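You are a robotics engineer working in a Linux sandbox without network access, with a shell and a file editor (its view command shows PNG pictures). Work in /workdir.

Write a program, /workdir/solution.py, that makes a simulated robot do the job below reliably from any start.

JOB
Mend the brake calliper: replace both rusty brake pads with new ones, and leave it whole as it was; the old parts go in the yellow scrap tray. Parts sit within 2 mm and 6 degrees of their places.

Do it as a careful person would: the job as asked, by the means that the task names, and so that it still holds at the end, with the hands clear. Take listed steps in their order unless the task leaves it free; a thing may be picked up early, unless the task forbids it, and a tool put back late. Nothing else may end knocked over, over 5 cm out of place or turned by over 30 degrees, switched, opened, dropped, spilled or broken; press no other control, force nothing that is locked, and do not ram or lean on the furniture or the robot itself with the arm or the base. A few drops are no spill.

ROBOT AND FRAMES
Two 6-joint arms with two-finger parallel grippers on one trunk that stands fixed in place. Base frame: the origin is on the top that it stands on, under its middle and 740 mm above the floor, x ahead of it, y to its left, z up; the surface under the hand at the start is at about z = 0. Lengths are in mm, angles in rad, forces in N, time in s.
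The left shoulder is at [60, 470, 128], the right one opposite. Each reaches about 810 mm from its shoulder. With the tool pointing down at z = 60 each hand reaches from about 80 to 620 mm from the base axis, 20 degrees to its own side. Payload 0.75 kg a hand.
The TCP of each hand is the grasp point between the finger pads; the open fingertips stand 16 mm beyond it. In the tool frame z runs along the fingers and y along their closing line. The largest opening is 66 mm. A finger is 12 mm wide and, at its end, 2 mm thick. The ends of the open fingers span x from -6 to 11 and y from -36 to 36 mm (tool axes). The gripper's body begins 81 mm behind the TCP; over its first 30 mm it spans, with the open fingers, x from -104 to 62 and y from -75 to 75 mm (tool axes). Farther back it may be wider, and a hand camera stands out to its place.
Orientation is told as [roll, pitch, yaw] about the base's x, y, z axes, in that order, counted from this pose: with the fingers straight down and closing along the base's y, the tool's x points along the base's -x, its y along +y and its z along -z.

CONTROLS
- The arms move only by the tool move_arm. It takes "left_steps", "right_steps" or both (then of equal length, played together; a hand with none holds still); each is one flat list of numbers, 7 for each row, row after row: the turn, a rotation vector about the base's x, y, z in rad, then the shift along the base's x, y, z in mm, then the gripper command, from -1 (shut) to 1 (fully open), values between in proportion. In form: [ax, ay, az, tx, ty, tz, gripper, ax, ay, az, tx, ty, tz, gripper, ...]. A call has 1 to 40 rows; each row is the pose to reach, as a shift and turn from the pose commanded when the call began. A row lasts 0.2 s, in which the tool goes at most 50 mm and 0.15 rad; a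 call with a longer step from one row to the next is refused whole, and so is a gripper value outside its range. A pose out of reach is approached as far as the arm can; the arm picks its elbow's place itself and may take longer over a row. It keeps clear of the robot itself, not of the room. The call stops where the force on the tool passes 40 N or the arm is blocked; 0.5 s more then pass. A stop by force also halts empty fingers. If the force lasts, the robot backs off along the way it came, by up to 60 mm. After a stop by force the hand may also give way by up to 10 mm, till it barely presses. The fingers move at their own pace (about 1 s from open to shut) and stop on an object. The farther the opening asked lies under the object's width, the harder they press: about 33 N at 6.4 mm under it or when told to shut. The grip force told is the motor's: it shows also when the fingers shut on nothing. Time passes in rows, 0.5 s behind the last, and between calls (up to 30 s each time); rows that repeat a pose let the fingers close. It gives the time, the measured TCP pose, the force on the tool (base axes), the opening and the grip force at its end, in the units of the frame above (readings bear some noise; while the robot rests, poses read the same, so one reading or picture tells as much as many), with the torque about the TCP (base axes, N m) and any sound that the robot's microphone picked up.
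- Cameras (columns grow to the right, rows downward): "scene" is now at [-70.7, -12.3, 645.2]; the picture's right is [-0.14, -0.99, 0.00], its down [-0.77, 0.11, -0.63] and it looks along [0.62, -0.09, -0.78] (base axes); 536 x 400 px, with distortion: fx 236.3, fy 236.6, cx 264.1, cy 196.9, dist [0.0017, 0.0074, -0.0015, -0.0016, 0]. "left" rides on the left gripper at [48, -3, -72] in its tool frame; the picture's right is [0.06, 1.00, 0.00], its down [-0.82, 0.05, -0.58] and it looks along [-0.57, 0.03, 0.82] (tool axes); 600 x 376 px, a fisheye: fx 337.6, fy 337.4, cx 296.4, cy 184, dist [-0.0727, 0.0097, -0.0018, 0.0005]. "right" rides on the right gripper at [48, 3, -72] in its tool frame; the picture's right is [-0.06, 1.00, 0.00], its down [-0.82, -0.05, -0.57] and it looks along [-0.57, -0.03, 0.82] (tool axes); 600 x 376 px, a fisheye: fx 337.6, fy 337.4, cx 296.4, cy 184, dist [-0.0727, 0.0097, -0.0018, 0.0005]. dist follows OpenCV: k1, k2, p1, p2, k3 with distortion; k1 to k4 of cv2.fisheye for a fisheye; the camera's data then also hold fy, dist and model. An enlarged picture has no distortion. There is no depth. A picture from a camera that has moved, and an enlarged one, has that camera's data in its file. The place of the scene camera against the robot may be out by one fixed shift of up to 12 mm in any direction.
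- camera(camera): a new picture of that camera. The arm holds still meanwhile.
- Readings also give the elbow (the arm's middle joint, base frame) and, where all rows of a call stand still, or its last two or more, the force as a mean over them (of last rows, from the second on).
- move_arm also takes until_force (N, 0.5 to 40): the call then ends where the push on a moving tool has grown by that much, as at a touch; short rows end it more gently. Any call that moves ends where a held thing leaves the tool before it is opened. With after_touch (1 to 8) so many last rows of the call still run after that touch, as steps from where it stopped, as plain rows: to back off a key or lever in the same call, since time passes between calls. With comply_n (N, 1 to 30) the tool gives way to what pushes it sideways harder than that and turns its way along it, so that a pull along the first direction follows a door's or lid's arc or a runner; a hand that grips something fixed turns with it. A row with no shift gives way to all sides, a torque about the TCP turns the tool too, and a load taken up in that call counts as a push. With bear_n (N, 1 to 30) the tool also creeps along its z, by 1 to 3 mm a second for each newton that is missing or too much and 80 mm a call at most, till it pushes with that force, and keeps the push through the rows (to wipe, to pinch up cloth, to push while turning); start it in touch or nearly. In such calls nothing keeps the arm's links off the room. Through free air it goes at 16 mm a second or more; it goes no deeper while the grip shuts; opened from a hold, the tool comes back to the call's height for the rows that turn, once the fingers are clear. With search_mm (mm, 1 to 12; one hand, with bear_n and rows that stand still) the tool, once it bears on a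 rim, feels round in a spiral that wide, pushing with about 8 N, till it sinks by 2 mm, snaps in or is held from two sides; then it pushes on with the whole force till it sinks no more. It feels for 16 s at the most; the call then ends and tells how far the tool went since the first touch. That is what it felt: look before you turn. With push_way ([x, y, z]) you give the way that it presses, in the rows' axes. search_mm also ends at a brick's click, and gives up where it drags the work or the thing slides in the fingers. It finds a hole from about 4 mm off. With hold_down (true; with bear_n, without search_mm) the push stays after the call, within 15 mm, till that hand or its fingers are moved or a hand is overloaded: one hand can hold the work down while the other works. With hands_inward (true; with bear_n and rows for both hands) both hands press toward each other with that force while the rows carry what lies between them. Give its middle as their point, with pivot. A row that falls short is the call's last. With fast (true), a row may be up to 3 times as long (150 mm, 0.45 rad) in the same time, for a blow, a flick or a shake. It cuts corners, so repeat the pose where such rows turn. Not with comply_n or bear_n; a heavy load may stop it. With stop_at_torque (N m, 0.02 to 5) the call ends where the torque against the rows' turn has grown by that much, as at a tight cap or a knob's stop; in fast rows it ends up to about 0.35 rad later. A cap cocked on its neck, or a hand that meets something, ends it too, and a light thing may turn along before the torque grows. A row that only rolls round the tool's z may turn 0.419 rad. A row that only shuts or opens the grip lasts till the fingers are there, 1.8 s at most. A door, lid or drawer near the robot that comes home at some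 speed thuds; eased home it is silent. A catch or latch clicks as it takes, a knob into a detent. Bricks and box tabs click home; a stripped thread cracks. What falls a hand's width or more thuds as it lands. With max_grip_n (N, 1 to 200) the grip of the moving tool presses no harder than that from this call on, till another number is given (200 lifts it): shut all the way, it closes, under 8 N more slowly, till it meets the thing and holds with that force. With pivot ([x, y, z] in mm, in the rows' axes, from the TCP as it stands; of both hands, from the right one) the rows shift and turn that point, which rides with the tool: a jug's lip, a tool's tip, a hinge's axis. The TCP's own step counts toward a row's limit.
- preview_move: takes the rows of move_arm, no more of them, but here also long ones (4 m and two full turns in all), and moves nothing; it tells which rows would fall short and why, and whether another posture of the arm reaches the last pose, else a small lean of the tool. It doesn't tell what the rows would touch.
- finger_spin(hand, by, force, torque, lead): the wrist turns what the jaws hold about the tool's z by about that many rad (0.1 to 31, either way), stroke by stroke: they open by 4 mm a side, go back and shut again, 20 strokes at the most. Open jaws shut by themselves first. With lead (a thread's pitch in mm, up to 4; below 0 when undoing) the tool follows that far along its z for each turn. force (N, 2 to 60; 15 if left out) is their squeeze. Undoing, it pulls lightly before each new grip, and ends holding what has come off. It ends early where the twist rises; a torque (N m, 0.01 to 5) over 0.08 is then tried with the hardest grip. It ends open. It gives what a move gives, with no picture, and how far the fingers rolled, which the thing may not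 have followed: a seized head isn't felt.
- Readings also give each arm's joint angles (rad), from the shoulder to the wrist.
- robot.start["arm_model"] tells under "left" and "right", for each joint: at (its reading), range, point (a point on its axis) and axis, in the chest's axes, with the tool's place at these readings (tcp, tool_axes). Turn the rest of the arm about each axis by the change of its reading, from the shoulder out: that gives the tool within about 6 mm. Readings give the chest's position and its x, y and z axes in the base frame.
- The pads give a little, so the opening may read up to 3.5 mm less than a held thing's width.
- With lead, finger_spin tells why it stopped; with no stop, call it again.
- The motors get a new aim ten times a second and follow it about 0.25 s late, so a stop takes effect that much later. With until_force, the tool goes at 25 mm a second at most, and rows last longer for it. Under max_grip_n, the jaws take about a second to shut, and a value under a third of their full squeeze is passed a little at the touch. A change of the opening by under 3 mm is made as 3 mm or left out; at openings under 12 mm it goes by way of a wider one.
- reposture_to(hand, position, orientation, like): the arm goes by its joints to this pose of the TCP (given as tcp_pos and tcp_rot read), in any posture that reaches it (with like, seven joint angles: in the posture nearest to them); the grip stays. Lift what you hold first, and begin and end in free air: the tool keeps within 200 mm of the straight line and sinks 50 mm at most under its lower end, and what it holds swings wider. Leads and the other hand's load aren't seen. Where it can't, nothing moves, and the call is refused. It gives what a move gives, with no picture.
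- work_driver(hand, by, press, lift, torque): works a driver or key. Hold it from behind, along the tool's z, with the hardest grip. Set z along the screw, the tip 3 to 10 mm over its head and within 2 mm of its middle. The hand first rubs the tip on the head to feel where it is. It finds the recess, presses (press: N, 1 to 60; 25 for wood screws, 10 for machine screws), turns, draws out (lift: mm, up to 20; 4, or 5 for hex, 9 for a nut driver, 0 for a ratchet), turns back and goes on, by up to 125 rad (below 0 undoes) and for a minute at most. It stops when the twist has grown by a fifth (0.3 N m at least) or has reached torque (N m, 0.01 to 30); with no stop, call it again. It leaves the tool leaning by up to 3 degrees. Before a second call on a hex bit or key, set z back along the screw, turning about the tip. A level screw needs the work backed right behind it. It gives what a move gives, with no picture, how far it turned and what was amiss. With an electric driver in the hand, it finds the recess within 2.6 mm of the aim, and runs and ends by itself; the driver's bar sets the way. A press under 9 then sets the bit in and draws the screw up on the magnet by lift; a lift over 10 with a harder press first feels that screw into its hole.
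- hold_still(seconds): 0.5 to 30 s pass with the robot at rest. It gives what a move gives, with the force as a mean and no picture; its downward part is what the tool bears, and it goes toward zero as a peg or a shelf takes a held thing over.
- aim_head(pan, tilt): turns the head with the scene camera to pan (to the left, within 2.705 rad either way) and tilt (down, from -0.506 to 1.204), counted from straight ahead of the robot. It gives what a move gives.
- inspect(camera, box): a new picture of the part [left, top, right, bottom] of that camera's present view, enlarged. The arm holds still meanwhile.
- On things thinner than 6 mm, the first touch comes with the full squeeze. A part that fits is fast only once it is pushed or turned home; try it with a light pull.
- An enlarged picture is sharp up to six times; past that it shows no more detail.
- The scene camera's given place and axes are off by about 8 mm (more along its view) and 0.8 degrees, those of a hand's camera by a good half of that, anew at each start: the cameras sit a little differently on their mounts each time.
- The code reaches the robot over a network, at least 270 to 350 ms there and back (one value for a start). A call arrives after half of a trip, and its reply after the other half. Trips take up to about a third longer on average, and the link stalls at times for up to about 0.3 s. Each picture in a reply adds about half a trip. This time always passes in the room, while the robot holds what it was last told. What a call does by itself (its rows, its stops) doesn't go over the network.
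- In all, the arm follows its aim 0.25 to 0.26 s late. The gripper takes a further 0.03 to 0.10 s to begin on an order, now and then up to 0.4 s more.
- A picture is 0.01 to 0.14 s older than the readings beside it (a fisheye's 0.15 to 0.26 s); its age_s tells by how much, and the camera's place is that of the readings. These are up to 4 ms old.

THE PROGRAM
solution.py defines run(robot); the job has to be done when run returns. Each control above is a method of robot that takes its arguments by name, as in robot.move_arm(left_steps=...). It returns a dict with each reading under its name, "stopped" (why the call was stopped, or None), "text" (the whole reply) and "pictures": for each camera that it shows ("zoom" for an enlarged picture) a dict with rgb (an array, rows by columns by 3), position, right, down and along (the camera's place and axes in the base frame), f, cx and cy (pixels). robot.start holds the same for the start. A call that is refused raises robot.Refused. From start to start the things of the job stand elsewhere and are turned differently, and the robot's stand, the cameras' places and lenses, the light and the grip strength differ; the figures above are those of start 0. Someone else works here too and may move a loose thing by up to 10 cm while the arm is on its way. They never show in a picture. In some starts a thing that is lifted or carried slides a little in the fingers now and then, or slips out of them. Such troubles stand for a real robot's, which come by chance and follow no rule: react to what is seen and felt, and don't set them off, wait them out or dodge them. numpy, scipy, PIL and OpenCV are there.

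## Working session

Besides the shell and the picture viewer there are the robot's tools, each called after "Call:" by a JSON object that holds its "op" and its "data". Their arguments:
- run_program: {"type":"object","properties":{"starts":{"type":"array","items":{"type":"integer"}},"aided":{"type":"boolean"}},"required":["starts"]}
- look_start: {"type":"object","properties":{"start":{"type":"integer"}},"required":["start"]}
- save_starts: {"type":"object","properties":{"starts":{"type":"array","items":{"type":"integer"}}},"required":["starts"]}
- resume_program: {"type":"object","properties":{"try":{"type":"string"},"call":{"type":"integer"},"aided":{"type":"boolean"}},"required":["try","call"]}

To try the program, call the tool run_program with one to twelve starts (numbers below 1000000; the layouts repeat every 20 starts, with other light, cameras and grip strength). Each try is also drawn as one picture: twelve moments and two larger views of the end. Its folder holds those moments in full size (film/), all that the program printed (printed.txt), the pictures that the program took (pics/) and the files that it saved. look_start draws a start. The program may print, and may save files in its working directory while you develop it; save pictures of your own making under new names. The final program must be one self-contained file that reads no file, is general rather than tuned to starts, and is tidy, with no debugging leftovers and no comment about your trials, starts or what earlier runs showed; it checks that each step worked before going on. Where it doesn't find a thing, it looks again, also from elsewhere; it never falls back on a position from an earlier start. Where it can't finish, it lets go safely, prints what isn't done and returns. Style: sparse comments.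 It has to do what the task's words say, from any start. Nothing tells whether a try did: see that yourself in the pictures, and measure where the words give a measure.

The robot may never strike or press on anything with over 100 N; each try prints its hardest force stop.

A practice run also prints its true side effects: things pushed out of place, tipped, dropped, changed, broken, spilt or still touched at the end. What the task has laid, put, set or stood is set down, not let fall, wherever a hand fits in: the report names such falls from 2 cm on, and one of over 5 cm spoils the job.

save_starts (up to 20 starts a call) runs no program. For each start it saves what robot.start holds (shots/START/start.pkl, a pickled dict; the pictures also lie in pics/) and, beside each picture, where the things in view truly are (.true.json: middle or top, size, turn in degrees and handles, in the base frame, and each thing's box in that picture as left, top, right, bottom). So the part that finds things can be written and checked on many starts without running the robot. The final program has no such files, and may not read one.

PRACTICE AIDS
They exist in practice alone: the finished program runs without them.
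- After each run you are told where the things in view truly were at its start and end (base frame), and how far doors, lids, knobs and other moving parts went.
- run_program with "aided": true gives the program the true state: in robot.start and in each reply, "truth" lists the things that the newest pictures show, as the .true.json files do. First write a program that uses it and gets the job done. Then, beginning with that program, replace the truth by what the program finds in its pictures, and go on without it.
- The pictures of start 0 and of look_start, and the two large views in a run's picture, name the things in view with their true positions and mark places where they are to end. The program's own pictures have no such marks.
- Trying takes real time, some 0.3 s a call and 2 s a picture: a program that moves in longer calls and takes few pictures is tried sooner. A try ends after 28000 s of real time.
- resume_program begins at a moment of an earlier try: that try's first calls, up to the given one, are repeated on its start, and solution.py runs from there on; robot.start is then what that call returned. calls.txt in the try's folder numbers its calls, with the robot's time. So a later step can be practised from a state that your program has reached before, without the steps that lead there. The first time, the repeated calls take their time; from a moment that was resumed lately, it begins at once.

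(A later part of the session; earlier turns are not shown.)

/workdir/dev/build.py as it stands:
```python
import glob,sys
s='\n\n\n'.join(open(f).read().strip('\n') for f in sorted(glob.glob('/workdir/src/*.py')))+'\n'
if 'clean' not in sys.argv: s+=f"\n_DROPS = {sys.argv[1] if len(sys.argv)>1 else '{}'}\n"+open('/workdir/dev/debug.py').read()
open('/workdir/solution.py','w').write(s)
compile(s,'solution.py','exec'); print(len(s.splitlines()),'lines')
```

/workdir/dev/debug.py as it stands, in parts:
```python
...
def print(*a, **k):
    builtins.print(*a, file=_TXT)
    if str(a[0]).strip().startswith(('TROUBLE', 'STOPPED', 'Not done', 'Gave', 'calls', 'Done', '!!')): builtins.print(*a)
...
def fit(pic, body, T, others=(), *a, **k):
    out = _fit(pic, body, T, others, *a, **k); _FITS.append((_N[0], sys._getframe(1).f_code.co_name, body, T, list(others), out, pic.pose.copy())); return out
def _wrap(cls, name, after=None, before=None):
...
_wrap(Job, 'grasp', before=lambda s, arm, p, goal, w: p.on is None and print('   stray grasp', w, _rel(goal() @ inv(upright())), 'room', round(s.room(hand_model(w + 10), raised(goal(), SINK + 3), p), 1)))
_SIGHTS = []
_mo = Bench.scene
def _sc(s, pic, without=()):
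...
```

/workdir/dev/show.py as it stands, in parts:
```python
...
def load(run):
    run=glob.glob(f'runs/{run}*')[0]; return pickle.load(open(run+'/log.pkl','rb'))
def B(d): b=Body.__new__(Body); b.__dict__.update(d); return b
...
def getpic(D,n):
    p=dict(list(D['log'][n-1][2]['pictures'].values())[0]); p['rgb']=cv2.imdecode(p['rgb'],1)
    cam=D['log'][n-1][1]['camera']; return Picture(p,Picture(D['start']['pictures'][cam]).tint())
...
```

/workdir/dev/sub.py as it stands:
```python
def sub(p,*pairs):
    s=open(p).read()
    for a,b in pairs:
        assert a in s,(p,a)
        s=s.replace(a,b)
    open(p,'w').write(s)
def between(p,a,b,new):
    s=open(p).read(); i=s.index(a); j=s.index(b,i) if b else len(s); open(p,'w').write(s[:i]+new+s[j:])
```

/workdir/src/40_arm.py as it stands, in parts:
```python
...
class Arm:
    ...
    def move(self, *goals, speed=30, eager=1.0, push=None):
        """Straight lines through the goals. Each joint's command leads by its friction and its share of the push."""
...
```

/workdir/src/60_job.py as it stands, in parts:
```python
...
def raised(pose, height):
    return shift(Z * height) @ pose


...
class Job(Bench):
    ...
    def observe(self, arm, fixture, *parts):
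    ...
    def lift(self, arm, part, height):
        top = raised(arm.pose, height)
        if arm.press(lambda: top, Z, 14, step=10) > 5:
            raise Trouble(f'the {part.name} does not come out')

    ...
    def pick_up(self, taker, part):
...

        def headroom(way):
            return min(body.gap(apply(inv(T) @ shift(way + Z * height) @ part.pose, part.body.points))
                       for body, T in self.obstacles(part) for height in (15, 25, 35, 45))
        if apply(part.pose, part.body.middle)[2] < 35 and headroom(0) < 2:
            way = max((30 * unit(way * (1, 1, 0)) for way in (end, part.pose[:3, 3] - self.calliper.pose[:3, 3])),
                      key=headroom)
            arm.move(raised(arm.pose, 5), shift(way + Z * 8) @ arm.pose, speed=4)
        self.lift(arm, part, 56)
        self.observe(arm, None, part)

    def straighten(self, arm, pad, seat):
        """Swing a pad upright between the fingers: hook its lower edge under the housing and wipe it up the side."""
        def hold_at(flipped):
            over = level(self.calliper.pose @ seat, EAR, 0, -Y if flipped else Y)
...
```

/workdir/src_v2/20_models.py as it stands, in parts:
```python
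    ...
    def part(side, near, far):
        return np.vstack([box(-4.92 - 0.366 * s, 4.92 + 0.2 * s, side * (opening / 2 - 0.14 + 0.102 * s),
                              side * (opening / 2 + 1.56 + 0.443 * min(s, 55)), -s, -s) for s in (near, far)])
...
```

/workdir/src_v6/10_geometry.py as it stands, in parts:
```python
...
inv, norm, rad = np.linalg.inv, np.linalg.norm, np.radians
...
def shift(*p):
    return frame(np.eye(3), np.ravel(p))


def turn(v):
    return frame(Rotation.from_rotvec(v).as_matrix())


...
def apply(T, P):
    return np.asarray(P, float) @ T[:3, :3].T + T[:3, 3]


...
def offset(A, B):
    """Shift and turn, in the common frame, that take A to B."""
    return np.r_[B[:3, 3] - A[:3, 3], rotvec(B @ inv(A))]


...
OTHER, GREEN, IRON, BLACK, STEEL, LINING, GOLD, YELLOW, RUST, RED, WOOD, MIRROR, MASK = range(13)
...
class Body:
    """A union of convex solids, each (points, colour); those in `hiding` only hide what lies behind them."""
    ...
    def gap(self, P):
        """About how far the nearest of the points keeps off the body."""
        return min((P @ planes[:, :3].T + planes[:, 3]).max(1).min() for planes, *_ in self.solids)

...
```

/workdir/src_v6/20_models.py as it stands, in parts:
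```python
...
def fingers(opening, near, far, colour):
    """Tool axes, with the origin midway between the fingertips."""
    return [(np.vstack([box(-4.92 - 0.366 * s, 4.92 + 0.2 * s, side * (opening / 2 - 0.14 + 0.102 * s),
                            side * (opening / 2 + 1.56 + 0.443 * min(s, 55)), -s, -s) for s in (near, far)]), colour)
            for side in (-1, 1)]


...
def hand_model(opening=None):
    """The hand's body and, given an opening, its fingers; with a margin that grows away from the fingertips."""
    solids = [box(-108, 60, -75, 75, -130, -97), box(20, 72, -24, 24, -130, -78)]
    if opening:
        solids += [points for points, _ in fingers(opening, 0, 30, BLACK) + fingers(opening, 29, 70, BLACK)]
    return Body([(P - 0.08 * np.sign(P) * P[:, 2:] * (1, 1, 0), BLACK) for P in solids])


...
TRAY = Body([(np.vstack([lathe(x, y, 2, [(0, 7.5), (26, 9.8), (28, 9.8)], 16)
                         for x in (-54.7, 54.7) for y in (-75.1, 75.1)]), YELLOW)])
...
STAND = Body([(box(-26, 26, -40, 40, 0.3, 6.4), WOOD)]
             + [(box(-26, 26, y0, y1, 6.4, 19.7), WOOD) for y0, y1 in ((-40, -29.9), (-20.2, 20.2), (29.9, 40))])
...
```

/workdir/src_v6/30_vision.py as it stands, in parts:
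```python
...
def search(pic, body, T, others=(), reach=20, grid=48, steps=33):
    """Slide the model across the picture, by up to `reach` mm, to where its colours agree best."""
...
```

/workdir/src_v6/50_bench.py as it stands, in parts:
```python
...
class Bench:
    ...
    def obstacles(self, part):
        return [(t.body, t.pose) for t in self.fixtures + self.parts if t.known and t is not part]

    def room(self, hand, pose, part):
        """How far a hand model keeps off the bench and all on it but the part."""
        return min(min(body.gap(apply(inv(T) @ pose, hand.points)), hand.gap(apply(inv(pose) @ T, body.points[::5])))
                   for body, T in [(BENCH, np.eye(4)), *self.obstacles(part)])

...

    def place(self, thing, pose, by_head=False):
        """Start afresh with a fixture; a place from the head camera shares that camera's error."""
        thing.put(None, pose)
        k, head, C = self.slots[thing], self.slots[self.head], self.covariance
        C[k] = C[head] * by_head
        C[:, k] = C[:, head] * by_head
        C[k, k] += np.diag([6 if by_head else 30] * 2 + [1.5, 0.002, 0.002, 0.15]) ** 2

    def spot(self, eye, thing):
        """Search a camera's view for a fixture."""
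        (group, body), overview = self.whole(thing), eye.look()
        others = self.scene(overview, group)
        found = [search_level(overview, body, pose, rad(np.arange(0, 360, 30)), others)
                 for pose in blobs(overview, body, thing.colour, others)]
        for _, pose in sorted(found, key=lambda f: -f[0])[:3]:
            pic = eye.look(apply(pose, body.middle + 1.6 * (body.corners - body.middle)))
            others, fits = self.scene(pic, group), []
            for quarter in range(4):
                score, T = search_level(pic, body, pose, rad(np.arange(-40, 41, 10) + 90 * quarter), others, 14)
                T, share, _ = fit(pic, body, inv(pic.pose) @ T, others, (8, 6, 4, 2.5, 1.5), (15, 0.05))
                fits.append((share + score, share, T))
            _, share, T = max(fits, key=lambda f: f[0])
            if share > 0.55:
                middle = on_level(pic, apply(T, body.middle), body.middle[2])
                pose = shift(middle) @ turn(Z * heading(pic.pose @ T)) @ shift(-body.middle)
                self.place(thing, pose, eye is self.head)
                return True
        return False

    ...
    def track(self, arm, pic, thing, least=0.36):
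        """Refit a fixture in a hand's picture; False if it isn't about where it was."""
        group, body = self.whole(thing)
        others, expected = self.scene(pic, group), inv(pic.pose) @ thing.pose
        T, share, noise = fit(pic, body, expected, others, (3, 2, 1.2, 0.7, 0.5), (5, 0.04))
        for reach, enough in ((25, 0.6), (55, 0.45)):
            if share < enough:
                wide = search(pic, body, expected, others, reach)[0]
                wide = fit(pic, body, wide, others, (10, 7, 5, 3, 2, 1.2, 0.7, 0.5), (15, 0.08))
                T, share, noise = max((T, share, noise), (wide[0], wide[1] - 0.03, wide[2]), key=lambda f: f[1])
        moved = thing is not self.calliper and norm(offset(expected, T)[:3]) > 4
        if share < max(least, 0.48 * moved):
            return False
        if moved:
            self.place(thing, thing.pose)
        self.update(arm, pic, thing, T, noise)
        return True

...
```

View /tmp/m.png

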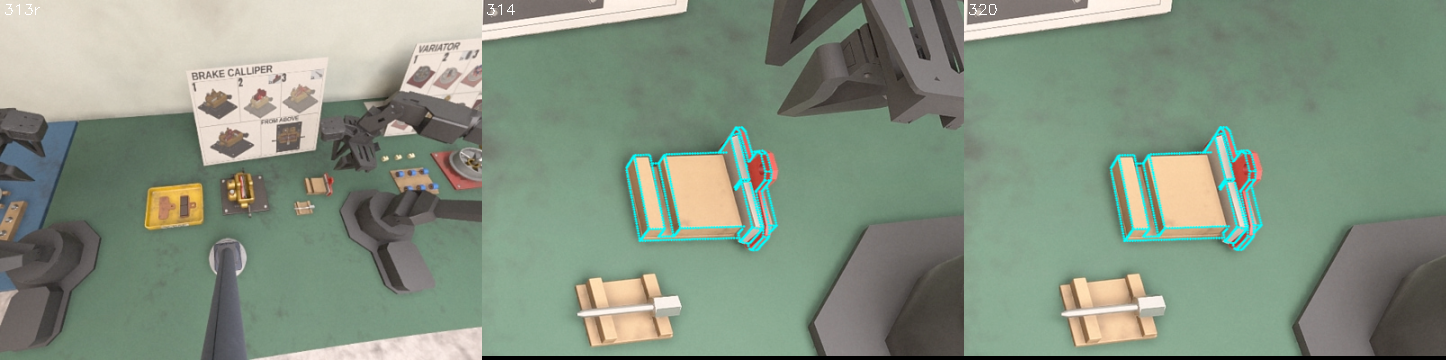

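```bash
cd /workdir && cat > /tmp/t.py <<'E'
import sys; sys.path.insert(0,'dev')
from show import *
def bare(body): return Body(STAND.shape,[(P,MASK) for P,c in body.shape[len(STAND.shape):]])
def go(D,n):
    pic=getpic(D,n); f=[f for f in D['fits'] if f[0]==n][0]; body,expected,others=B(f[2]),f[3],[(B(o),U) for o,U in f[4]]
    out=[]
    for b in (body,bare(body)):
        T,share,_=fit(pic,b,expected,others,(3,2,1.2,0.7,0.5),(5,0.04)); out.append(f'{share:.2f}{(inv(expected)@T)[:3,3].round(1)}')
        for reach in (25,55):
            T=search(pic,body,expected,others,reach)[0]
            T,share,_=fit(pic,b,T,others,(10,7,5,3,2,1.2,0.7,0.5),(15,0.08))
            out.append(f'{share:.2f}{(inv(expected)@T)[:3,3].round(1)}')
        out.append('|')
    print(n,*out)
D=load('037_start170')
for n in (309,328,347,366,385,404): go(D,n)
for n in (314,320):
    pic=getpic(D,n); f=[f for f in D['fits'] if f[0]==n][0]; body,expected,others=B(f[2]),f[3],[(B(o),U) for o,U in f[4]]
    print(n,[round(fit(pic,b,expected,others,(8,6,4,2.5,1.5),(15,0.05))[1],2) for b in (body,bare(body))])
for run in ('031_start131','031_start140','033_start161','033_start165'):
    D=load(run); print(run)
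    for n in sorted({f[0] for f in D['fits'] if f[1]=='track' and len(f[2]['shape']) in (8,12)})[:9]: go(D,n)
E
python3 /tmp/t.py
```

```text
309 0.12[-2.7  1.9 -0.1] 0.12[-2.7  1.9 -0.1] 0.18[ -0.4 -38.8   1.5] | 0.26[-2.7  1.9 -0.3] 0.26[-2.8  1.9 -0.2] 0.35[  0.  -40.8   0.3] |
328 0.17[-0.3  1.9  1. ] 0.35[ 0.4 17.2 -5.9] 0.35[ 0.4 17.2 -5.9] | 0.38[-0.3  2.8  1. ] 0.92[-0.3 12.5  0.4] 0.92[-0.3 12.5  0.4] |
347 0.16[0.  2.3 0.9] 0.36[ 0.5 17.5 -5.9] 0.36[ 0.5 17.5 -5.9] | 0.39[0.2 3.3 0.8] 0.94[ 0.  12.9  0.3] 0.94[ 0.  12.9  0.3] |
366 0.20[-0.6  2.9  1.1] 0.38[ 0.5 18.6 -6.2] 0.38[ 0.5 18.6 -6.2] | 0.39[-0.4  3.9  1.1] 0.92[-0.5 13.7  0.4] 0.93[-0.5 13.7  0.4] |
385 0.19[-0.6  3.5  1.1] 0.33[ 0.3 18.7 -5.7] 0.33[ 0.3 18.7 -5.7] | 0.39[-0.6  4.2  1.5] 0.92[-0.6 14.1  0.5] 0.92[-0.6 14.1  0.5] |
404 0.22[-0.4  2.9  1.4] 0.39[ 0.7 18.4 -5.8] 0.39[ 0.7 18.4 -5.8] | 0.37[-0.2  3.9  1.3] 0.93[-0.3 13.7  0.6] 0.92[-0.3 13.7  0.6] |
314 [0.53, 0.9]
320 [0.52, 0.89]
031_start131
171 0.92[-5.6  1.6  0.3] 0.92[-5.6  1.6  0.3] 0.92[-5.6  1.6  0.3] | 0.23[-0.   1.2  0.6] 0.99[-5.7  1.4  0.8] 0.99[-5.7  1.4  0.8] |
173 0.95[-0.   0.1 -0.3] 0.95[-0.   0.1 -0.3] 0.95[-0.   0.1 -0.3] | 0.97[-0.1 -0.1 -0.1] 0.97[-0.1 -0.1 -0.1] 0.97[-0.1 -0.1 -0.1] |
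179 0.96[0.2 0.1 0.5] 0.96[0.2 0.1 0.5] 0.96[0.2 0.1 0.5] | 1.00[ 0.2 -0.   0.4] 1.00[ 0.2 -0.   0.4] 1.00[ 0.2 -0.   0.4] |
181 0.95[ 0. -0. -0.] 0.95[-0.  -0.1 -0. ] 0.95[-0.  -0.1 -0. ] | 1.00[ 0. -0. -0.] 1.00[ 0. -0. -0.] 1.00[ 0. -0. -0.] |
183 0.98[ 0.1 -0.3  0.1] 0.96[ 0.1 -0.3  0.1] 0.98[ 0.1 -0.3  0.1] | 0.98[ 0.1 -0.4  0.1] 0.97[ 0.1 -0.4  0.1] 0.97[-0.  -0.3  0.1] |
188 0.86[-0.2 -0.3 -0.3] 0.86[-0.2 -0.3 -0.3] 0.86[-0.2 -0.3 -0.3] | 0.87[-0.2 -0.3 -0.3] 0.87[-0.2 -0.3 -0.3] 0.87[-0.2 -0.3 -0.3] |
209 0.85[ 1.6 -0.4  0.8] 0.86[ 1.6 -0.4  0.8] 0.86[ 1.6 -0.4  0.8] | 0.82[ 1.6 -0.3  0.5] 0.82[ 1.6 -0.3  0.5] 0.82[ 1.6 -0.3  0.5] |
212 0.90[0.3 0.3 0.4] 0.90[0.3 0.3 0.4] 0.90[0.3 0.3 0.4] | 0.91[0.3 0.5 0. ] 0.91[0.3 0.5 0. ] 0.91[0.3 0.5 0. ] |
217 0.92[ 0.2  0.1 -0.2] 0.92[ 0.2  0.1 -0.2] 0.92[ 0.2  0.1 -0.2] | 0.91[ 0.2  0.3 -0.5] 0.91[ 0.2  0.3 -0.5] 0.91[ 0.2  0.3 -0.5] |
031_start140
195 0.21[ 0.8  2.8 -5.1] 0.80[11.9  3.5 -0.9] 0.80[11.9  3.5 -0.9] | 0.00[ 0.4  1.6 -0.7] 0.99[12.   3.6 -0.7] 0.99[12.   3.6 -0.7] |
197 0.88[-0.3  0.  -0.3] 0.87[-0.3  0.  -0.3] 0.87[-0.3  0.  -0.3] | 1.00[-0.3  0.2 -0.1] 1.00[-0.3  0.2 -0.1] 1.00[-0.3  0.2 -0.1] |
199 0.95[ 0.1 -0.2  0.2] 0.95[ 0.1 -0.2  0.2] 0.95[ 0.1 -0.2  0.2] | 0.99[ 0.1 -0.1  0.2] 0.99[ 0.1 -0.   0.2] 0.99[ 0.1 -0.   0.2] |
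203 0.91[-0.3 -0.1 -0.3] 0.91[-0.3 -0.1 -0.3] 0.91[-0.3 -0.1 -0.3] | 1.00[-0.3  0.  -0.2] 1.00[-0.3  0.  -0.2] 1.00[-0.3  0.  -0.2] |
205 0.81[-0.   0.1  0.4] 0.68[0.  1.9 0.4] 0.68[0.  2.  0.5] | 1.00[-0.1  0.2  0.4] 1.00[-0.1  0.1  0.4] 1.00[-0.1  0.2  0.4] |
210 0.90[ 0.4  0.6 -0.3] 0.91[ 0.4  0.6 -0.3] 0.91[ 0.4  0.6 -0.3] | 0.91[ 0.4  0.6 -0.3] 0.91[ 0.4  0.6 -0.3] 0.73[ 0.  -4.9  0.1] |
236 0.84[-0.9 -0.6  0.4] 0.84[-0.9 -0.6  0.4] 0.84[-0.9 -0.6  0.4] | 0.93[-0.9 -0.8 -0.1] 0.93[-0.9 -0.8 -0.1] 0.93[-0.9 -0.8 -0.1] |
239 0.85[ 0.  -0.2  0.2] 0.85[ 0.  -0.2  0.2] 0.85[ 0.  -0.2  0.2] | 0.94[ 0.  -0.5 -0.3] 0.93[ 0.  -0.5 -0.3] 0.93[ 0.  -0.5 -0.3] |
242 0.85[-0.1  0.   0.2] 0.85[-0.1 -0.   0.2] 0.85[-0.1 -0.   0.2] | 0.94[-0.2 -0.6 -0.7] 0.94[-0.2 -0.7 -0.7] 0.94[-0.2 -0.7 -0.7] |
033_start161
209 0.01[ 0.3 -0.6  0.2] 0.33[ 40.7 -34.    3. ] 0.25[ 41.7 -34.1   4. ] | 0.01[ 0.2 -0.2  0.1] 0.38[ 41.3 -26.    9.9] 0.40[ 42.9 -25.1  11.9] |
216 0.83[1.9 2.7 0.8] 0.83[1.9 2.7 0.8] 0.83[1.9 2.7 0.8] | 0.98[2.  2.9 1.4] 0.98[2.  3.  1.4] 0.98[2.  3.  1.4] |
220 0.95[-0.3 -0.2  0.6] 0.95[-0.3 -0.2  0.6] 0.95[-0.3 -0.2  0.6] | 0.99[-0.3 -0.1  0.8] 0.99[-0.3 -0.1  0.8] 0.99[-0.3 -0.1  0.8] |
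225 0.93[-0.  -0.1  0.1] 0.93[-0.  -0.1  0.1] 0.93[-0.  -0.1  0.1] | 1.00[-0.   0.1  0.2] 1.00[-0.   0.1  0.2] 1.00[-0.   0.1  0.2] |
227 0.96[-0.1  0.2  0.3] 0.46[-0.1 -9.1  0.2] 0.46[-0.2 -9.1  0.2] | 0.98[-0.1  0.2  0.3] 0.95[-0.3 -8.8  0.2] 0.94[-0.3 -8.8  0.2] |
235 0.61[-0.1  1.4 -0.4] 0.61[-0.1  1.4 -0.4] 0.61[-0.1  1.4 -0.4] | 0.48[-0.   1.4 -0.4] 0.48[-0.1  1.4 -0.4] 0.48[-0.   1.4 -0.4] |
237 0.80[ 0.4  0.8 -0.1] 0.80[ 0.4  0.8 -0.1] 0.80[ 0.4  0.8 -0.1] | 0.97[ 0.5  0.8 -0.1] 0.96[ 0.5  0.8 -0.1] 0.96[ 0.5  0.8 -0.1] |
243 0.84[-0.6 -0.3  0.6] 0.84[-0.6 -0.3  0.6] 0.84[-0.6 -0.3  0.6] | 0.98[-0.6 -0.3  0.6] 0.98[-0.6 -0.3  0.6] 0.98[-0.6 -0.3  0.6] |
246 0.84[ 0. -0. -0.] 0.83[ 0. -0. -0.] 0.83[ 0. -0. -0.] | 0.99[ 0. -0.  0.] 0.99[ 0.  -0.   0.1] 0.99[ 0.  -0.   0.1] |
033_start165
213 0.00[-0.3  1.   0.5] 0.00[  2.2 -11.6   0.4] 0.12[-12.9 -44.   -5.3] | 0.00[ 0.1 -0.   0. ] 0.00[  4.8 -15.3  -0.1] 0.00[ -8.2 -35.   -3.2] |
220 0.77[ 1.7 -3.1 -0.7] 0.77[ 1.7 -3.1 -0.7] 0.77[ 1.7 -3.1 -0.7] | 0.97[ 1.7 -3.1 -0.6] 0.98[ 1.7 -3.1 -0.6] 0.98[ 1.7 -3.1 -0.6] |
225 0.91[0.3 0.2 0.3] 0.91[0.3 0.2 0.3] 0.91[0.3 0.2 0.3] | 0.98[0.3 0.1 0.3] 0.99[0.3 0.1 0.3] 0.99[0.3 0.1 0.3] |
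229 0.91[-0.2  0.5 -0.2] 0.91[-0.2  0.5 -0.2] 0.91[-0.2  0.5 -0.2] | 1.00[-0.2  0.  -0.2] 1.00[-0.2  0.  -0.2] 1.00[-0.2  0.  -0.2] |
231 0.86[ 0.   0.1 -0. ] 0.82[ 0.1  0.1 -0.1] 0.82[ 0.1  0.1 -0.1] | 0.98[ 0.   0.1 -0. ] 0.96[ 0.1  0.2 -0.1] 0.96[ 0.1  0.2 -0.1] |
236 0.83[-0.  -0.4  0. ] 0.83[-0.  -0.4  0. ] 0.83[-0.  -0.4  0. ] | 0.83[-0.  -0.4  0. ] 0.72[ 0.2 -1.   0.1] 0.73[ 0.2 -1.   0.1] |
245 0.17[ 3.2  1.3 -0.1] 0.51[ 3.8 -3.2 -2.3] 0.51[ 3.8 -3.2 -2.2] | 0.01[1.1 1.1 0.7] 0.01[1.3 1.4 2.1] 0.01[1.3 1.3 2.3] |
247 0.76[-0.6  1.8  2.9] 0.84[-2.4  0.6 -0.9] 0.86[-2.4  0.6 -0.9] | 0.00[-0.  0.  0.] 0.02[-4.2  9.3 -2.4] 0.09[ 4.5  9.2 -1.7] |
255 0.70[1.  1.1 1.3] 0.82[-1.   0.4 -0.6] 0.85[-0.9  0.7 -0.1] | 0.00[ 0. -0. -0.] 0.23[-1.6  8.1 -1.1] 0.20[-0.9  8.4  0.4] |
```

```bash
cd /workdir && python3 - <<'E'
import sys; sys.path.insert(0,'dev')
from sub import *
sub('src/50_bench.py',
("""    def place(self, thing, pose, by_head=False):""",
'''    def refit(self, pic, thing, body, *start):
        """A fit of the whole; where that is poor, of the fixture alone, since its parts may have shifted in it."""
        best, parts = fit(pic, body, *start), body.shape[len(thing.body.shape):]
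        if parts and best[1] < 0.55:
            T, share, noise = fit(pic, Body(thing.body.shape, [(points, MASK) for points, _ in parts]), *start)
            best = max(best, (T, share - 0.25, noise), key=lambda f: f[1])
        return best

    def place(self, thing, pose, by_head=False):'''),
("T, share, _ = fit(pic, body, inv(pic.pose) @ T, others, (8, 6, 4, 2.5, 1.5), (15, 0.05))",
 "T, share, _ = self.refit(pic, thing, body, inv(pic.pose) @ T, others, (8, 6, 4, 2.5, 1.5), (15, 0.05))"),
("wide = fit(pic, body, wide, others,", "wide = self.refit(pic, thing, body, wide, others,"))
between('src/60_job.py', "        def headroom(way):", "        self.lift(arm, part, 56)\n",
'''        def headroom(way):
            path = np.r_[[way / 2 + 7 * Z], way + np.outer((8, 16, 25, 35, 45), Z)]
            points = (held + path[:, None]).reshape(-1, 3)
            gaps = [body.gap(apply(inv(T), points)) for body, T in self.obstacles(part) if body is not TRAY]
            return min(1, *gaps) - 0.05 * norm(way)

        # A part may have to be drawn out from under something first.
        fingertips = Body(fingers(arm.opening, 0, 30, BLACK))
        held = np.r_[apply(part.pose, part.body.points), apply(arm.pose, fingertips.points)]
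        way = max([0 * X, *(d * turn(Z * k * np.pi / 4)[:3, 0] for d in (15, 30) for k in range(8))], key=headroom)
        if way.any():
            arm.move(raised(arm.pose, 5), shift(way + Z * 8) @ arm.pose, speed=4)
''')
sub('dev/debug.py', ("_FITS.append((_N[0], sys._getframe(1).f_code.co_name,", "_FITS.append((_N[0], sys._getframe(2 if sys._getframe(1).f_code.co_name == 'refit' else 1).f_code.co_name,"))
E
sed -n '/def pick_up/,/def straighten/p' src/60_job.py; awk 'length>120' src/*.py; python3 dev/build.py "{'lift':(1,3,5,7),'seed':1}"
```

```text
    def pick_up(self, taker, part):
        """Take a stray part, by its ear or head if the fingers have room there, and with the taker if it can."""
        def goal(grip, side, hold):
            pose, (point, across, _) = part.pose, grips[grip]
            x = side * unit(np.cross(pose[:3, 1], Z) if part is self.pin else pose[:3, :3] @ across)
            y = unit(np.cross(Z, x))
            return frame(np.c_[x, y, np.cross(x, y)], apply(pose, point)) @ hold

        # To bring a part to its seat, the hand's camera has to be at the end that has the head or the ear.
        grips, end = (PIN_GRIPS, -part.pose[:3, 1]) if part is self.pin else (PAD_GRIPS, part.pose[:3, 2])
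        back = max(t.corners()[:, 0].max() for t in self.fixtures if t.known) + 70
        holds = [turn(Z * yaw) @ hold for yaw in (0, -0.2, 0.2) for hold in leaning(12, 0, 25, -12, -25)]
        options = []
        for grip, hold, side in product(range(len(grips)), holds, (1, -1)):
            T, hand = goal(grip, side, hold), hand_model(grips[grip][2] + 10)
            backwards = T[:3, 0] @ end < -0.45
            if T[2, 2] > -0.75 or backwards and grip == 0:
                continue
            room = min(1.5, *(self.room(hand, raised(T, height), part) for height in (3, 20)))
            beyond = max(apply(T, hand.points)[:, 0].max() - back, 0)
            for arm in self.arms:
                if room > -5 and all(arm.reaches(raised(T, height)) for height in (0, 60, CLEAR - T[2, 3])):
                    cost = (grip > 0) + 0.5 * backwards + 2 * (arm is not taker) + 1.2 * part.tried.count((arm, grip))
                    options.append((room - cost - 0.03 * beyond, arm, grip, side, hold))
        if not options:
            part.lose()
            raise Trouble(f'the {part.name} cannot be got at')
        _, arm, grip, side, hold = max(options, key=lambda option: option[0])
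        part.tried.append((arm, grip))
        self.grasp(arm, part, lambda: raised(goal(grip, side, hold), -SINK), grips[grip][2])
        part.tried.clear()

        def headroom(way):
            path = np.r_[[way / 2 + 7 * Z], way + np.outer((8, 16, 25, 35, 45), Z)]
            points = (held + path[:, None]).reshape(-1, 3)
            gaps = [body.gap(apply(inv(T), points)) for body, T in self.obstacles(part) if body is not TRAY]
            return min(1, *gaps) - 0.05 * norm(way)

        # A part may have to be drawn out from under something first.
        fingertips = Body(fingers(arm.opening, 0, 30, BLACK))
        held = np.r_[apply(part.pose, part.body.points), apply(arm.pose, fingertips.points)]
        way = max([0 * X, *(d * turn(Z * k * np.pi / 4)[:3, 0] for d in (15, 30) for k in range(8))], key=headroom)
        if way.any():
            arm.move(raised(arm.pose, 5), shift(way + Z * 8) @ arm.pose, speed=4)
        self.lift(arm, part, 56)
        self.observe(arm, None, part)

    def straighten(self, arm, pad, seat):
1607 lines
```

```bash
cd /workdir && python3 - <<'E'
import sys; sys.path.insert(0,'dev')
from sub import *
between('src/60_job.py', "\n        def headroom(way):", "    def straighten(",
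'''        self.free(arm, part)
        self.observe(arm, None, part)

    def free(self, arm, part):
        """Lift a stray part, first drawing it out from under whatever is in the way."""
        def headroom(way):
            path = np.r_[[way / 2 + 7 * Z], way + np.outer((8, 16, 25, 35, 45), Z)]
            points = (held + path[:, None]).reshape(-1, 3)
            gaps = [body.gap(apply(inv(T), points)) for body, T in self.obstacles(part) if body is not TRAY]
            return min(1, *gaps, self.room(hand_model(), shift(way) @ arm.pose, part) + 5) - 0.05 * norm(way)

        fingertips = Body(fingers(arm.opening, 0, 30, BLACK))
        held = np.r_[apply(part.pose, part.body.points), apply(arm.pose, fingertips.points)]
        way = max([0 * X, *(d * turn(Z * k * np.pi / 4)[:3, 0] for d in (15, 30) for k in range(8))], key=headroom)
        if way.any():
            arm.move(raised(arm.pose, 5), shift(way + Z * 8) @ arm.pose, speed=4)
        self.lift(arm, part, 56)

''')
sub('dev/debug.py', ("_SIGHTS = []\n", "_wrap(Job, 'free', lambda s, r, arm, p: print('   freed', _N[0], offset(_before[0], arm.pose)[:3]), lambda s, arm, p: _before.__setitem__(0, arm.pose)); _before = [0]\n_SIGHTS = []\n"))
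E
awk 'length>120' src/*.py; python3 dev/build.py "{'lift':(1,3,5,7),'seed':1}"
```

```text
1610 lines
```

Call:
{"op": "run_program", "data": {"starts": [170,167,168,175,179,183]}}

```text
start 170: the program ran to its end; ended at 1084 s after 665 calls; force stops 0; side effects: none; picture: runs/038_start170/film.png
truly, at the start (base frame, mm): new brake pad middle [200.0, -274.0, 31.0], turned 83.0 degrees; new brake pad middle [194.0, -321.0, 31.0], turned -97.0 degrees; pad pin middle [195.0, -77.0, 81.0], turned -90.0 degrees; rusty brake pad middle [195.0, -64.0, 66.0], turned 90.0 degrees; rusty brake pad middle [195.0, -76.0, 66.0], turned -90.0 degrees; yellow scrap tray top [175.0, 150.0, 4.0], turned -90.0 degrees; spring bolt middle [225.0, 635.0, 15.0], turned -90.0 degrees; leaflet middle [428.0, -147.0, 133.0], turned -87.0 degrees; spring bolt middle [185.0, 635.0, 15.0], turned -90.0 degrees; pad stand middle [197.0, -298.0, 10.0], turned -97.0 degrees; spring bolt middle [145.0, 635.0, 15.0], turned -90.0 degrees; bolt block middle [165.0, 635.0, 8.0], turned -90.0 degrees; spring bolt middle [105.0, 635.0, 15.0], turned -90.0 degrees; pin rest middle [125.0, -256.0, 7.0], turned -90.0 degrees; steel plate middle [260.0, 745.0, 13.0], turned -90.0 degrees; plate rest middle [260.0, 745.0, 6.0], turned -90.0 degrees
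truly, at the end (base frame, mm): new brake pad middle [195.0, -63.0, 66.0], turned 90.0 degrees; new brake pad middle [195.0, -76.0, 66.0], turned -90.0 degrees; pad pin middle [195.0, -77.0, 81.0], turned 76.0 degrees; rusty brake pad middle [176.0, 180.0, 8.0], turned 105.0 degrees; rusty brake pad middle [173.0, 113.0, 8.0], turned -87.0 degrees; yellow scrap tray top [175.0, 150.0, 4.0], turned -90.0 degrees; pad stand middle [197.0, -299.0, 10.0], turned -97.0 degrees; slide guide middle [274.0, -600.0, 9.0], turned 0.0 degrees; roller weight middle [204.0, -616.0, 16.0], turned -180.0 degrees; roller weight middle [147.0, -616.0, 16.0], turned 0.0 degrees; spring bolt middle [225.0, 635.0, 15.0], turned -90.0 degrees; pin rest middle [122.0, -254.0, 7.0], turned -90.0 degrees; spring bolt middle [185.0, 635.0, 15.0], turned -90.0 degrees; spring bolt middle [145.0, 635.0, 15.0], turned -90.0 degrees; bolt block middle [165.0, 635.0, 8.0], turned -90.0 degrees; slide guide middle [274.0, -650.0, 9.0], turned 0.0 degrees
!! forced drop rusty pad 108 51
   TROUBLE 108 the held thing left the tool 
!! forced drop rusty pad 178 24
   TROUBLE 178 the held thing left the tool 
!! forced drop new pad 245 56
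   TROUBLE 245 the held thing left the tool 
!! forced drop new pad 345 57
   TROUBLE 345 the held thing left the tool 
   TROUBLE 398 the new pad is not where it was 0.01 0.03 0.02
Done.
calls 665 pictures 180

start 167: the program ran to its end; ended at 720 s after 455 calls; force stops 0; side effects: none; picture: runs/038_start167/film.png
truly, at the start (base frame, mm): new brake pad middle [330.0, -221.0, 31.0], turned 93.0 degrees; new brake pad middle [333.0, -268.0, 31.0], turned -87.0 degrees; pad pin middle [295.0, -27.0, 81.0], turned -90.0 degrees; rusty brake pad middle [295.0, -14.0, 66.0], turned 90.0 degrees; rusty brake pad middle [295.0, -26.0, 66.0], turned -90.0 degrees; yellow scrap tray top [275.0, 200.0, 4.0], turned -90.0 degrees; pad stand middle [332.0, -244.0, 10.0], turned -87.0 degrees; pin rest middle [225.0, -206.0, 7.0], turned -90.0 degrees; scrap tray middle [275.0, 200.0, 14.0], turned -90.0 degrees; leaflet middle [533.0, -109.0, 133.0], turned -96.0 degrees; roller weight middle [304.0, -566.0, 16.0], turned -180.0 degrees; slide guide middle [373.0, -550.0, 9.0], turned 0.0 degrees; roller weight middle [246.0, -566.0, 16.0], turned 0.0 degrees
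truly, at the end (base frame, mm): new brake pad middle [295.0, -14.0, 66.0], turned 90.0 degrees; new brake pad middle [295.0, -26.0, 66.0], turned -90.0 degrees; pad pin middle [295.0, -27.0, 81.0], turned -67.0 degrees; rusty brake pad middle [274.0, 237.0, 8.0], turned 61.0 degrees; rusty brake pad middle [276.0, 164.0, 8.0], turned -113.0 degrees; yellow scrap tray top [275.0, 200.0, 4.0], turned -90.0 degrees; roller weight middle [246.0, -566.0, 16.0], turned 0.0 degrees; roller weight middle [304.0, -566.0, 16.0], turned -180.0 degrees; roller weight middle [246.0, -610.0, 16.0], turned 0.0 degrees; slide guide middle [373.0, -550.0, 9.0], turned 0.0 degrees; roller weight middle [304.0, -610.0, 16.0], turned -180.0 degrees; roller board middle [275.0, -610.0, 4.0], turned -90.0 degrees; pad stand middle [331.0, -244.0, 10.0], turned -86.0 degrees; pin rest middle [225.0, -205.0, 7.0], turned -90.0 degrees; scrap tray middle [275.0, 200.0, 14.0], turned -90.0 degrees; roller weight middle [246.0, -654.0, 16.0], turned 0.0 degrees
!! forced drop rusty pad 97 48
   TROUBLE 97 the held thing left the tool 
   STOPPED 124 move_arm stopped in row 5 (left hand): the held thing left the tool; the commanded pose is now the measured one
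   TROUBLE 124 stopped in row 5 (left hand): the held thing left the tool; the commanded pose is now the measured one 
!! forced drop rusty pad 160 47
   TROUBLE 160 the held thing left the tool 
   TROUBLE 187 the rusty pad is not where it was 0.23 0.23 0.25 0.00 0.27 0.00 0.21 0.00 0.25 0.05 0.08 0.35
   STOPPED 281 move_arm stopped in row 6 (right hand): the held thing left the tool; the commanded pose is now the measured one
   TROUBLE 281 stopped in row 6 (right hand): the held thing left the tool; the commanded pose is now the measured one 
!! forced drop new pad 343 25
   TROUBLE 343 the held thing left the tool 
Done.
calls 455 pictures 130

start 168: the program ran to its end; ended at 708 s after 460 calls; force stops 0; side effects: none; picture: runs/038_start168/film.png
truly, at the start (base frame, mm): new brake pad middle [333.0, -120.0, 31.0], turned 126.0 degrees; new brake pad middle [361.0, -159.0, 31.0], turned -54.0 degrees; pad pin middle [295.0, 23.0, 81.0], turned -90.0 degrees; rusty brake pad middle [295.0, 36.0, 66.0], turned 90.0 degrees; rusty brake pad middle [295.0, 24.0, 66.0], turned -90.0 degrees; yellow scrap tray top [275.0, 250.0, 4.0], turned -90.0 degrees; pad stand middle [347.0, -139.0, 10.0], turned -54.0 degrees; scrap tray middle [275.0, 250.0, 14.0], turned -90.0 degrees; pin rest middle [225.0, -156.0, 7.0], turned -90.0 degrees; leaflet middle [559.0, -65.0, 133.0], turned -92.0 degrees
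truly, at the end (base frame, mm): new brake pad middle [295.0, 36.0, 65.0], turned 90.0 degrees; new brake pad middle [295.0, 24.0, 65.0], turned -90.0 degrees; pad pin middle [295.0, 23.0, 81.0], turned -34.0 degrees; rusty brake pad middle [275.0, 279.0, 8.0], turned 81.0 degrees; rusty brake pad middle [274.0, 212.0, 8.0], turned 57.0 degrees; yellow scrap tray top [275.0, 250.0, 4.0], turned -90.0 degrees; roller weight middle [247.0, -516.0, 16.0], turned 0.0 degrees; roller weight middle [304.0, -516.0, 16.0], turned -180.0 degrees; roller weight middle [247.0, -560.0, 16.0], turned 0.0 degrees; roller weight middle [304.0, -560.0, 16.0], turned -180.0 degrees; roller board middle [275.0, -560.0, 4.0], turned -90.0 degrees; scrap tray middle [275.0, 250.0, 14.0], turned -90.0 degrees; slide guide middle [374.0, -500.0, 9.0], turned 0.0 degrees; roller weight middle [247.0, -604.0, 16.0], turned 0.0 degrees; roller weight middle [304.0, -604.0, 16.0], turned -180.0 degrees; slide guide middle [374.0, -550.0, 9.0], turned 0.0 degrees
!! forced drop rusty pad 107 28
   TROUBLE 107 the held thing left the tool 
!! forced drop rusty pad 174 25
   TROUBLE 174 the held thing left the tool 
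!! forced drop new pad 248 27
   TROUBLE 248 the held thing left the tool 
!! forced drop new pad 337 25
   TROUBLE 337 the held thing left the tool 
Done.
calls 460 pictures 124

start 175: the program ran to its end; ended at 664 s after 450 calls; force stops 0; side effects: none; picture: runs/038_start175/film.png
truly, at the start (base frame, mm): new brake pad middle [309.0, -131.0, 31.0], turned 129.0 degrees; new brake pad middle [339.0, -168.0, 31.0], turned -51.0 degrees; pad pin middle [245.0, 73.0, 81.0], turned -90.0 degrees; rusty brake pad middle [245.0, 86.0, 66.0], turned 90.0 degrees; rusty brake pad middle [245.0, 74.0, 66.0], turned -90.0 degrees; yellow scrap tray top [225.0, 300.0, 4.0], turned -90.0 degrees; leaflet middle [506.0, -68.0, 133.0], turned -94.0 degrees; pad stand middle [324.0, -149.0, 10.0], turned -51.0 degrees; scrap tray middle [225.0, 300.0, 14.0], turned -90.0 degrees; pin rest middle [175.0, -106.0, 7.0], turned -90.0 degrees
truly, at the end (base frame, mm): new brake pad middle [245.0, 86.0, 65.0], turned 90.0 degrees; new brake pad middle [245.0, 74.0, 65.0], turned -90.0 degrees; pad pin middle [245.0, 73.0, 81.0], turned -151.0 degrees; rusty brake pad middle [226.0, 339.0, 8.0], turned 89.0 degrees; rusty brake pad middle [225.0, 262.0, 8.0], turned -105.0 degrees; yellow scrap tray top [225.0, 300.0, 4.0], turned -90.0 degrees; roller weight middle [254.0, -466.0, 16.0], turned -180.0 degrees; roller weight middle [196.0, -466.0, 16.0], turned 0.0 degrees; roller weight middle [254.0, -510.0, 16.0], turned -180.0 degrees; roller weight middle [196.0, -510.0, 16.0], turned 0.0 degrees; slide guide middle [323.0, -450.0, 9.0], turned 0.0 degrees; roller board middle [225.0, -510.0, 4.0], turned -90.0 degrees; scrap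 tray middle [225.0, 300.0, 14.0], turned -90.0 degrees; slide guide middle [323.0, -500.0, 9.0], turned 0.0 degrees; roller weight middle [254.0, -554.0, 16.0], turned -180.0 degrees; roller weight middle [196.0, -554.0, 16.0], turned 0.0 degrees
!! forced drop rusty pad 97 36
   TROUBLE 97 the held thing left the tool 
   TROUBLE 122 the rusty pad is not where it was 0.18 0.32 0.31 0.27 0.15 0.38 0.10 0.10 0.13 0.11 0.08 0.12
!! forced drop new pad 201 27
   TROUBLE 201 the held thing left the tool 
!! forced drop new pad 292 59
   TROUBLE 292 the held thing left the tool 
   TROUBLE 393 the pin does not enter its hole 
Done.
calls 450 pictures 117

start 179: the program ran to its end; ended at 977 s after 646 calls; force stops 0; side effects: none; picture: runs/038_start179/film.png
truly, at the start (base frame, mm): new brake pad middle [323.0, -155.0, 31.0], turned 85.0 degrees; new brake pad middle [319.0, -202.0, 31.0], turned -95.0 degrees; pad pin middle [295.0, 23.0, 81.0], turned -90.0 degrees; rusty brake pad middle [295.0, 36.0, 66.0], turned 90.0 degrees; rusty brake pad middle [295.0, 24.0, 66.0], turned -90.0 degrees; yellow scrap tray top [275.0, 250.0, 4.0], turned -90.0 degrees; pad stand middle [321.0, -179.0, 10.0], turned -95.0 degrees; leaflet middle [548.0, -138.0, 133.0], turned -81.0 degrees; pin rest middle [225.0, -156.0, 7.0], turned -90.0 degrees; scrap tray middle [275.0, 250.0, 14.0], turned -90.0 degrees; slide guide middle [374.0, -500.0, 9.0], turned 0.0 degrees
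truly, at the end (base frame, mm): new brake pad middle [295.0, 36.0, 66.0], turned 90.0 degrees; new brake pad middle [296.0, 24.0, 66.0], turned -90.0 degrees; pad pin middle [295.0, 23.0, 81.0], turned -20.0 degrees; rusty brake pad middle [275.0, 281.0, 8.0], turned 85.0 degrees; rusty brake pad middle [274.0, 211.0, 8.0], turned 88.0 degrees; yellow scrap tray top [275.0, 250.0, 4.0], turned -90.0 degrees; roller weight middle [247.0, -516.0, 16.0], turned 0.0 degrees; roller weight middle [304.0, -516.0, 16.0], turned -180.0 degrees; roller weight middle [247.0, -560.0, 16.0], turned 0.0 degrees; roller weight middle [304.0, -560.0, 16.0], turned -180.0 degrees; roller board middle [275.0, -560.0, 4.0], turned -90.0 degrees; slide guide middle [374.0, -500.0, 9.0], turned 0.0 degrees; scrap tray middle [275.0, 250.0, 14.0], turned -90.0 degrees; roller weight middle [247.0, -604.0, 16.0], turned 0.0 degrees; roller weight middle [304.0, -604.0, 16.0], turned -180.0 degrees; slide guide middle [374.0, -550.0, 9.0], turned 0.0 degrees
!! forced drop rusty pad 93 53
   TROUBLE 93 the held thing left the tool 
   TROUBLE 102 the rusty pad is not where it was 0.09 0.15 0.03
!! forced drop rusty pad 170 38
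   TROUBLE 170 the held thing left the tool 
!! forced drop new pad 246 27
   TROUBLE 246 the held thing left the tool 
!! forced drop new pad 357 29
   TROUBLE 357 the held thing left the tool 
   TROUBLE 455 the right hand could not be lined up 0.63
Done.
calls 646 pictures 167

start 183: the program ran to its end; ended at 933 s after 578 calls; force stops 0; side effects: none; picture: runs/038_start183/film.png
truly, at the start (base frame, mm): new brake pad middle [197.0, -232.0, 31.0], turned 66.0 degrees; new brake pad middle [178.0, -275.0, 31.0], turned -114.0 degrees; pad pin middle [145.0, -77.0, 81.0], turned -90.0 degrees; rusty brake pad middle [145.0, -64.0, 66.0], turned 90.0 degrees; rusty brake pad middle [145.0, -76.0, 66.0], turned -90.0 degrees; yellow scrap tray top [125.0, 150.0, 4.0], turned -90.0 degrees; leaflet middle [371.0, -180.0, 133.0], turned -90.0 degrees; pad stand middle [188.0, -253.0, 10.0], turned -114.0 degrees; spring bolt middle [175.0, 635.0, 15.0], turned -90.0 degrees; spring bolt middle [135.0, 635.0, 15.0], turned -90.0 degrees; bolt block middle [115.0, 635.0, 8.0], turned -90.0 degrees; spring bolt middle [95.0, 635.0, 15.0], turned -90.0 degrees; pin rest middle [75.0, -256.0, 7.0], turned -90.0 degrees; steel plate middle [210.0, 745.0, 13.0], turned -90.0 degrees; spring bolt middle [55.0, 635.0, 15.0], turned -90.0 degrees; plate rest middle [210.0, 745.0, 6.0], turned -90.0 degrees
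truly, at the end (base frame, mm): new brake pad middle [145.0, -64.0, 66.0], turned 90.0 degrees; new brake pad middle [145.0, -76.0, 66.0], turned -90.0 degrees; pad pin middle [145.0, -77.0, 81.0], turned 0.0 degrees; rusty brake pad middle [124.0, 178.0, 8.0], turned -144.0 degrees; rusty brake pad middle [122.0, 119.0, 8.0], turned 168.0 degrees; yellow scrap tray top [125.0, 150.0, 4.0], turned -90.0 degrees; slide guide middle [223.0, -600.0, 9.0], turned 0.0 degrees; pad stand middle [190.0, -256.0, 10.0], turned -118.0 degrees; roller weight middle [154.0, -616.0, 16.0], turned -180.0 degrees; spring bolt middle [175.0, 635.0, 15.0], turned -90.0 degrees; spring bolt middle [135.0, 635.0, 15.0], turned -90.0 degrees; slide guide middle [223.0, -650.0, 9.0], turned 0.0 degrees; roller weight middle [96.0, -616.0, 16.0], turned 0.0 degrees; bolt block middle [115.0, 635.0, 8.0], turned -90.0 degrees; leaflet middle [371.0, -180.0, 133.0], turned -90.0 degrees; pin rest middle [75.0, -254.0, 7.0], turned -90.0 degrees
!! forced drop rusty pad 96 49
   TROUBLE 96 the held thing left the tool 
!! forced drop rusty pad 163 49
   TROUBLE 163 the held thing left the tool 
   TROUBLE 213 the rusty pad is not where it was 0.49 0.30 0.08 0.15 0.06 0.27 0.05 0.21 0.03 0.20 0.04 0.07
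   TROUBLE 220 the rusty pad is not where it was 0.51 0.33 0.33 0.30 0.10 0.32 0.10 0.21 0.08 0.21 0.02 0.10
   TROUBLE 227 the rusty pad is not where it was 0.51 0.32 0.09 0.30 0.06 0.22 0.06 0.21 0.04 0.21 0.03 0.09
   TROUBLE 234 the rusty pad is not where it was 0.50 0.31 0.09 0.32 0.06 0.20 0.06 0.21 0.03 0.21 0.01 0.09
   TROUBLE 241 the rusty pad is not where it was 0.51 0.32 0.08 0.32 0.06 0.22 0.08 0.21 0.05 0.21 0.03 0.08
!! forced drop new pad 282 52
   TROUBLE 282 the held thing left the tool 
!! forced drop new pad 360 35
   TROUBLE 360 the held thing left the tool 
   STOPPED 396 move_arm stopped in row 7 (right hand): the held thing left the tool; the commanded pose is now the measured one
   TROUBLE 396 stopped in row 7 (right hand): the held thing left the tool; the commanded pose is now the measured one 
Done.
calls 578 pictures 168
```

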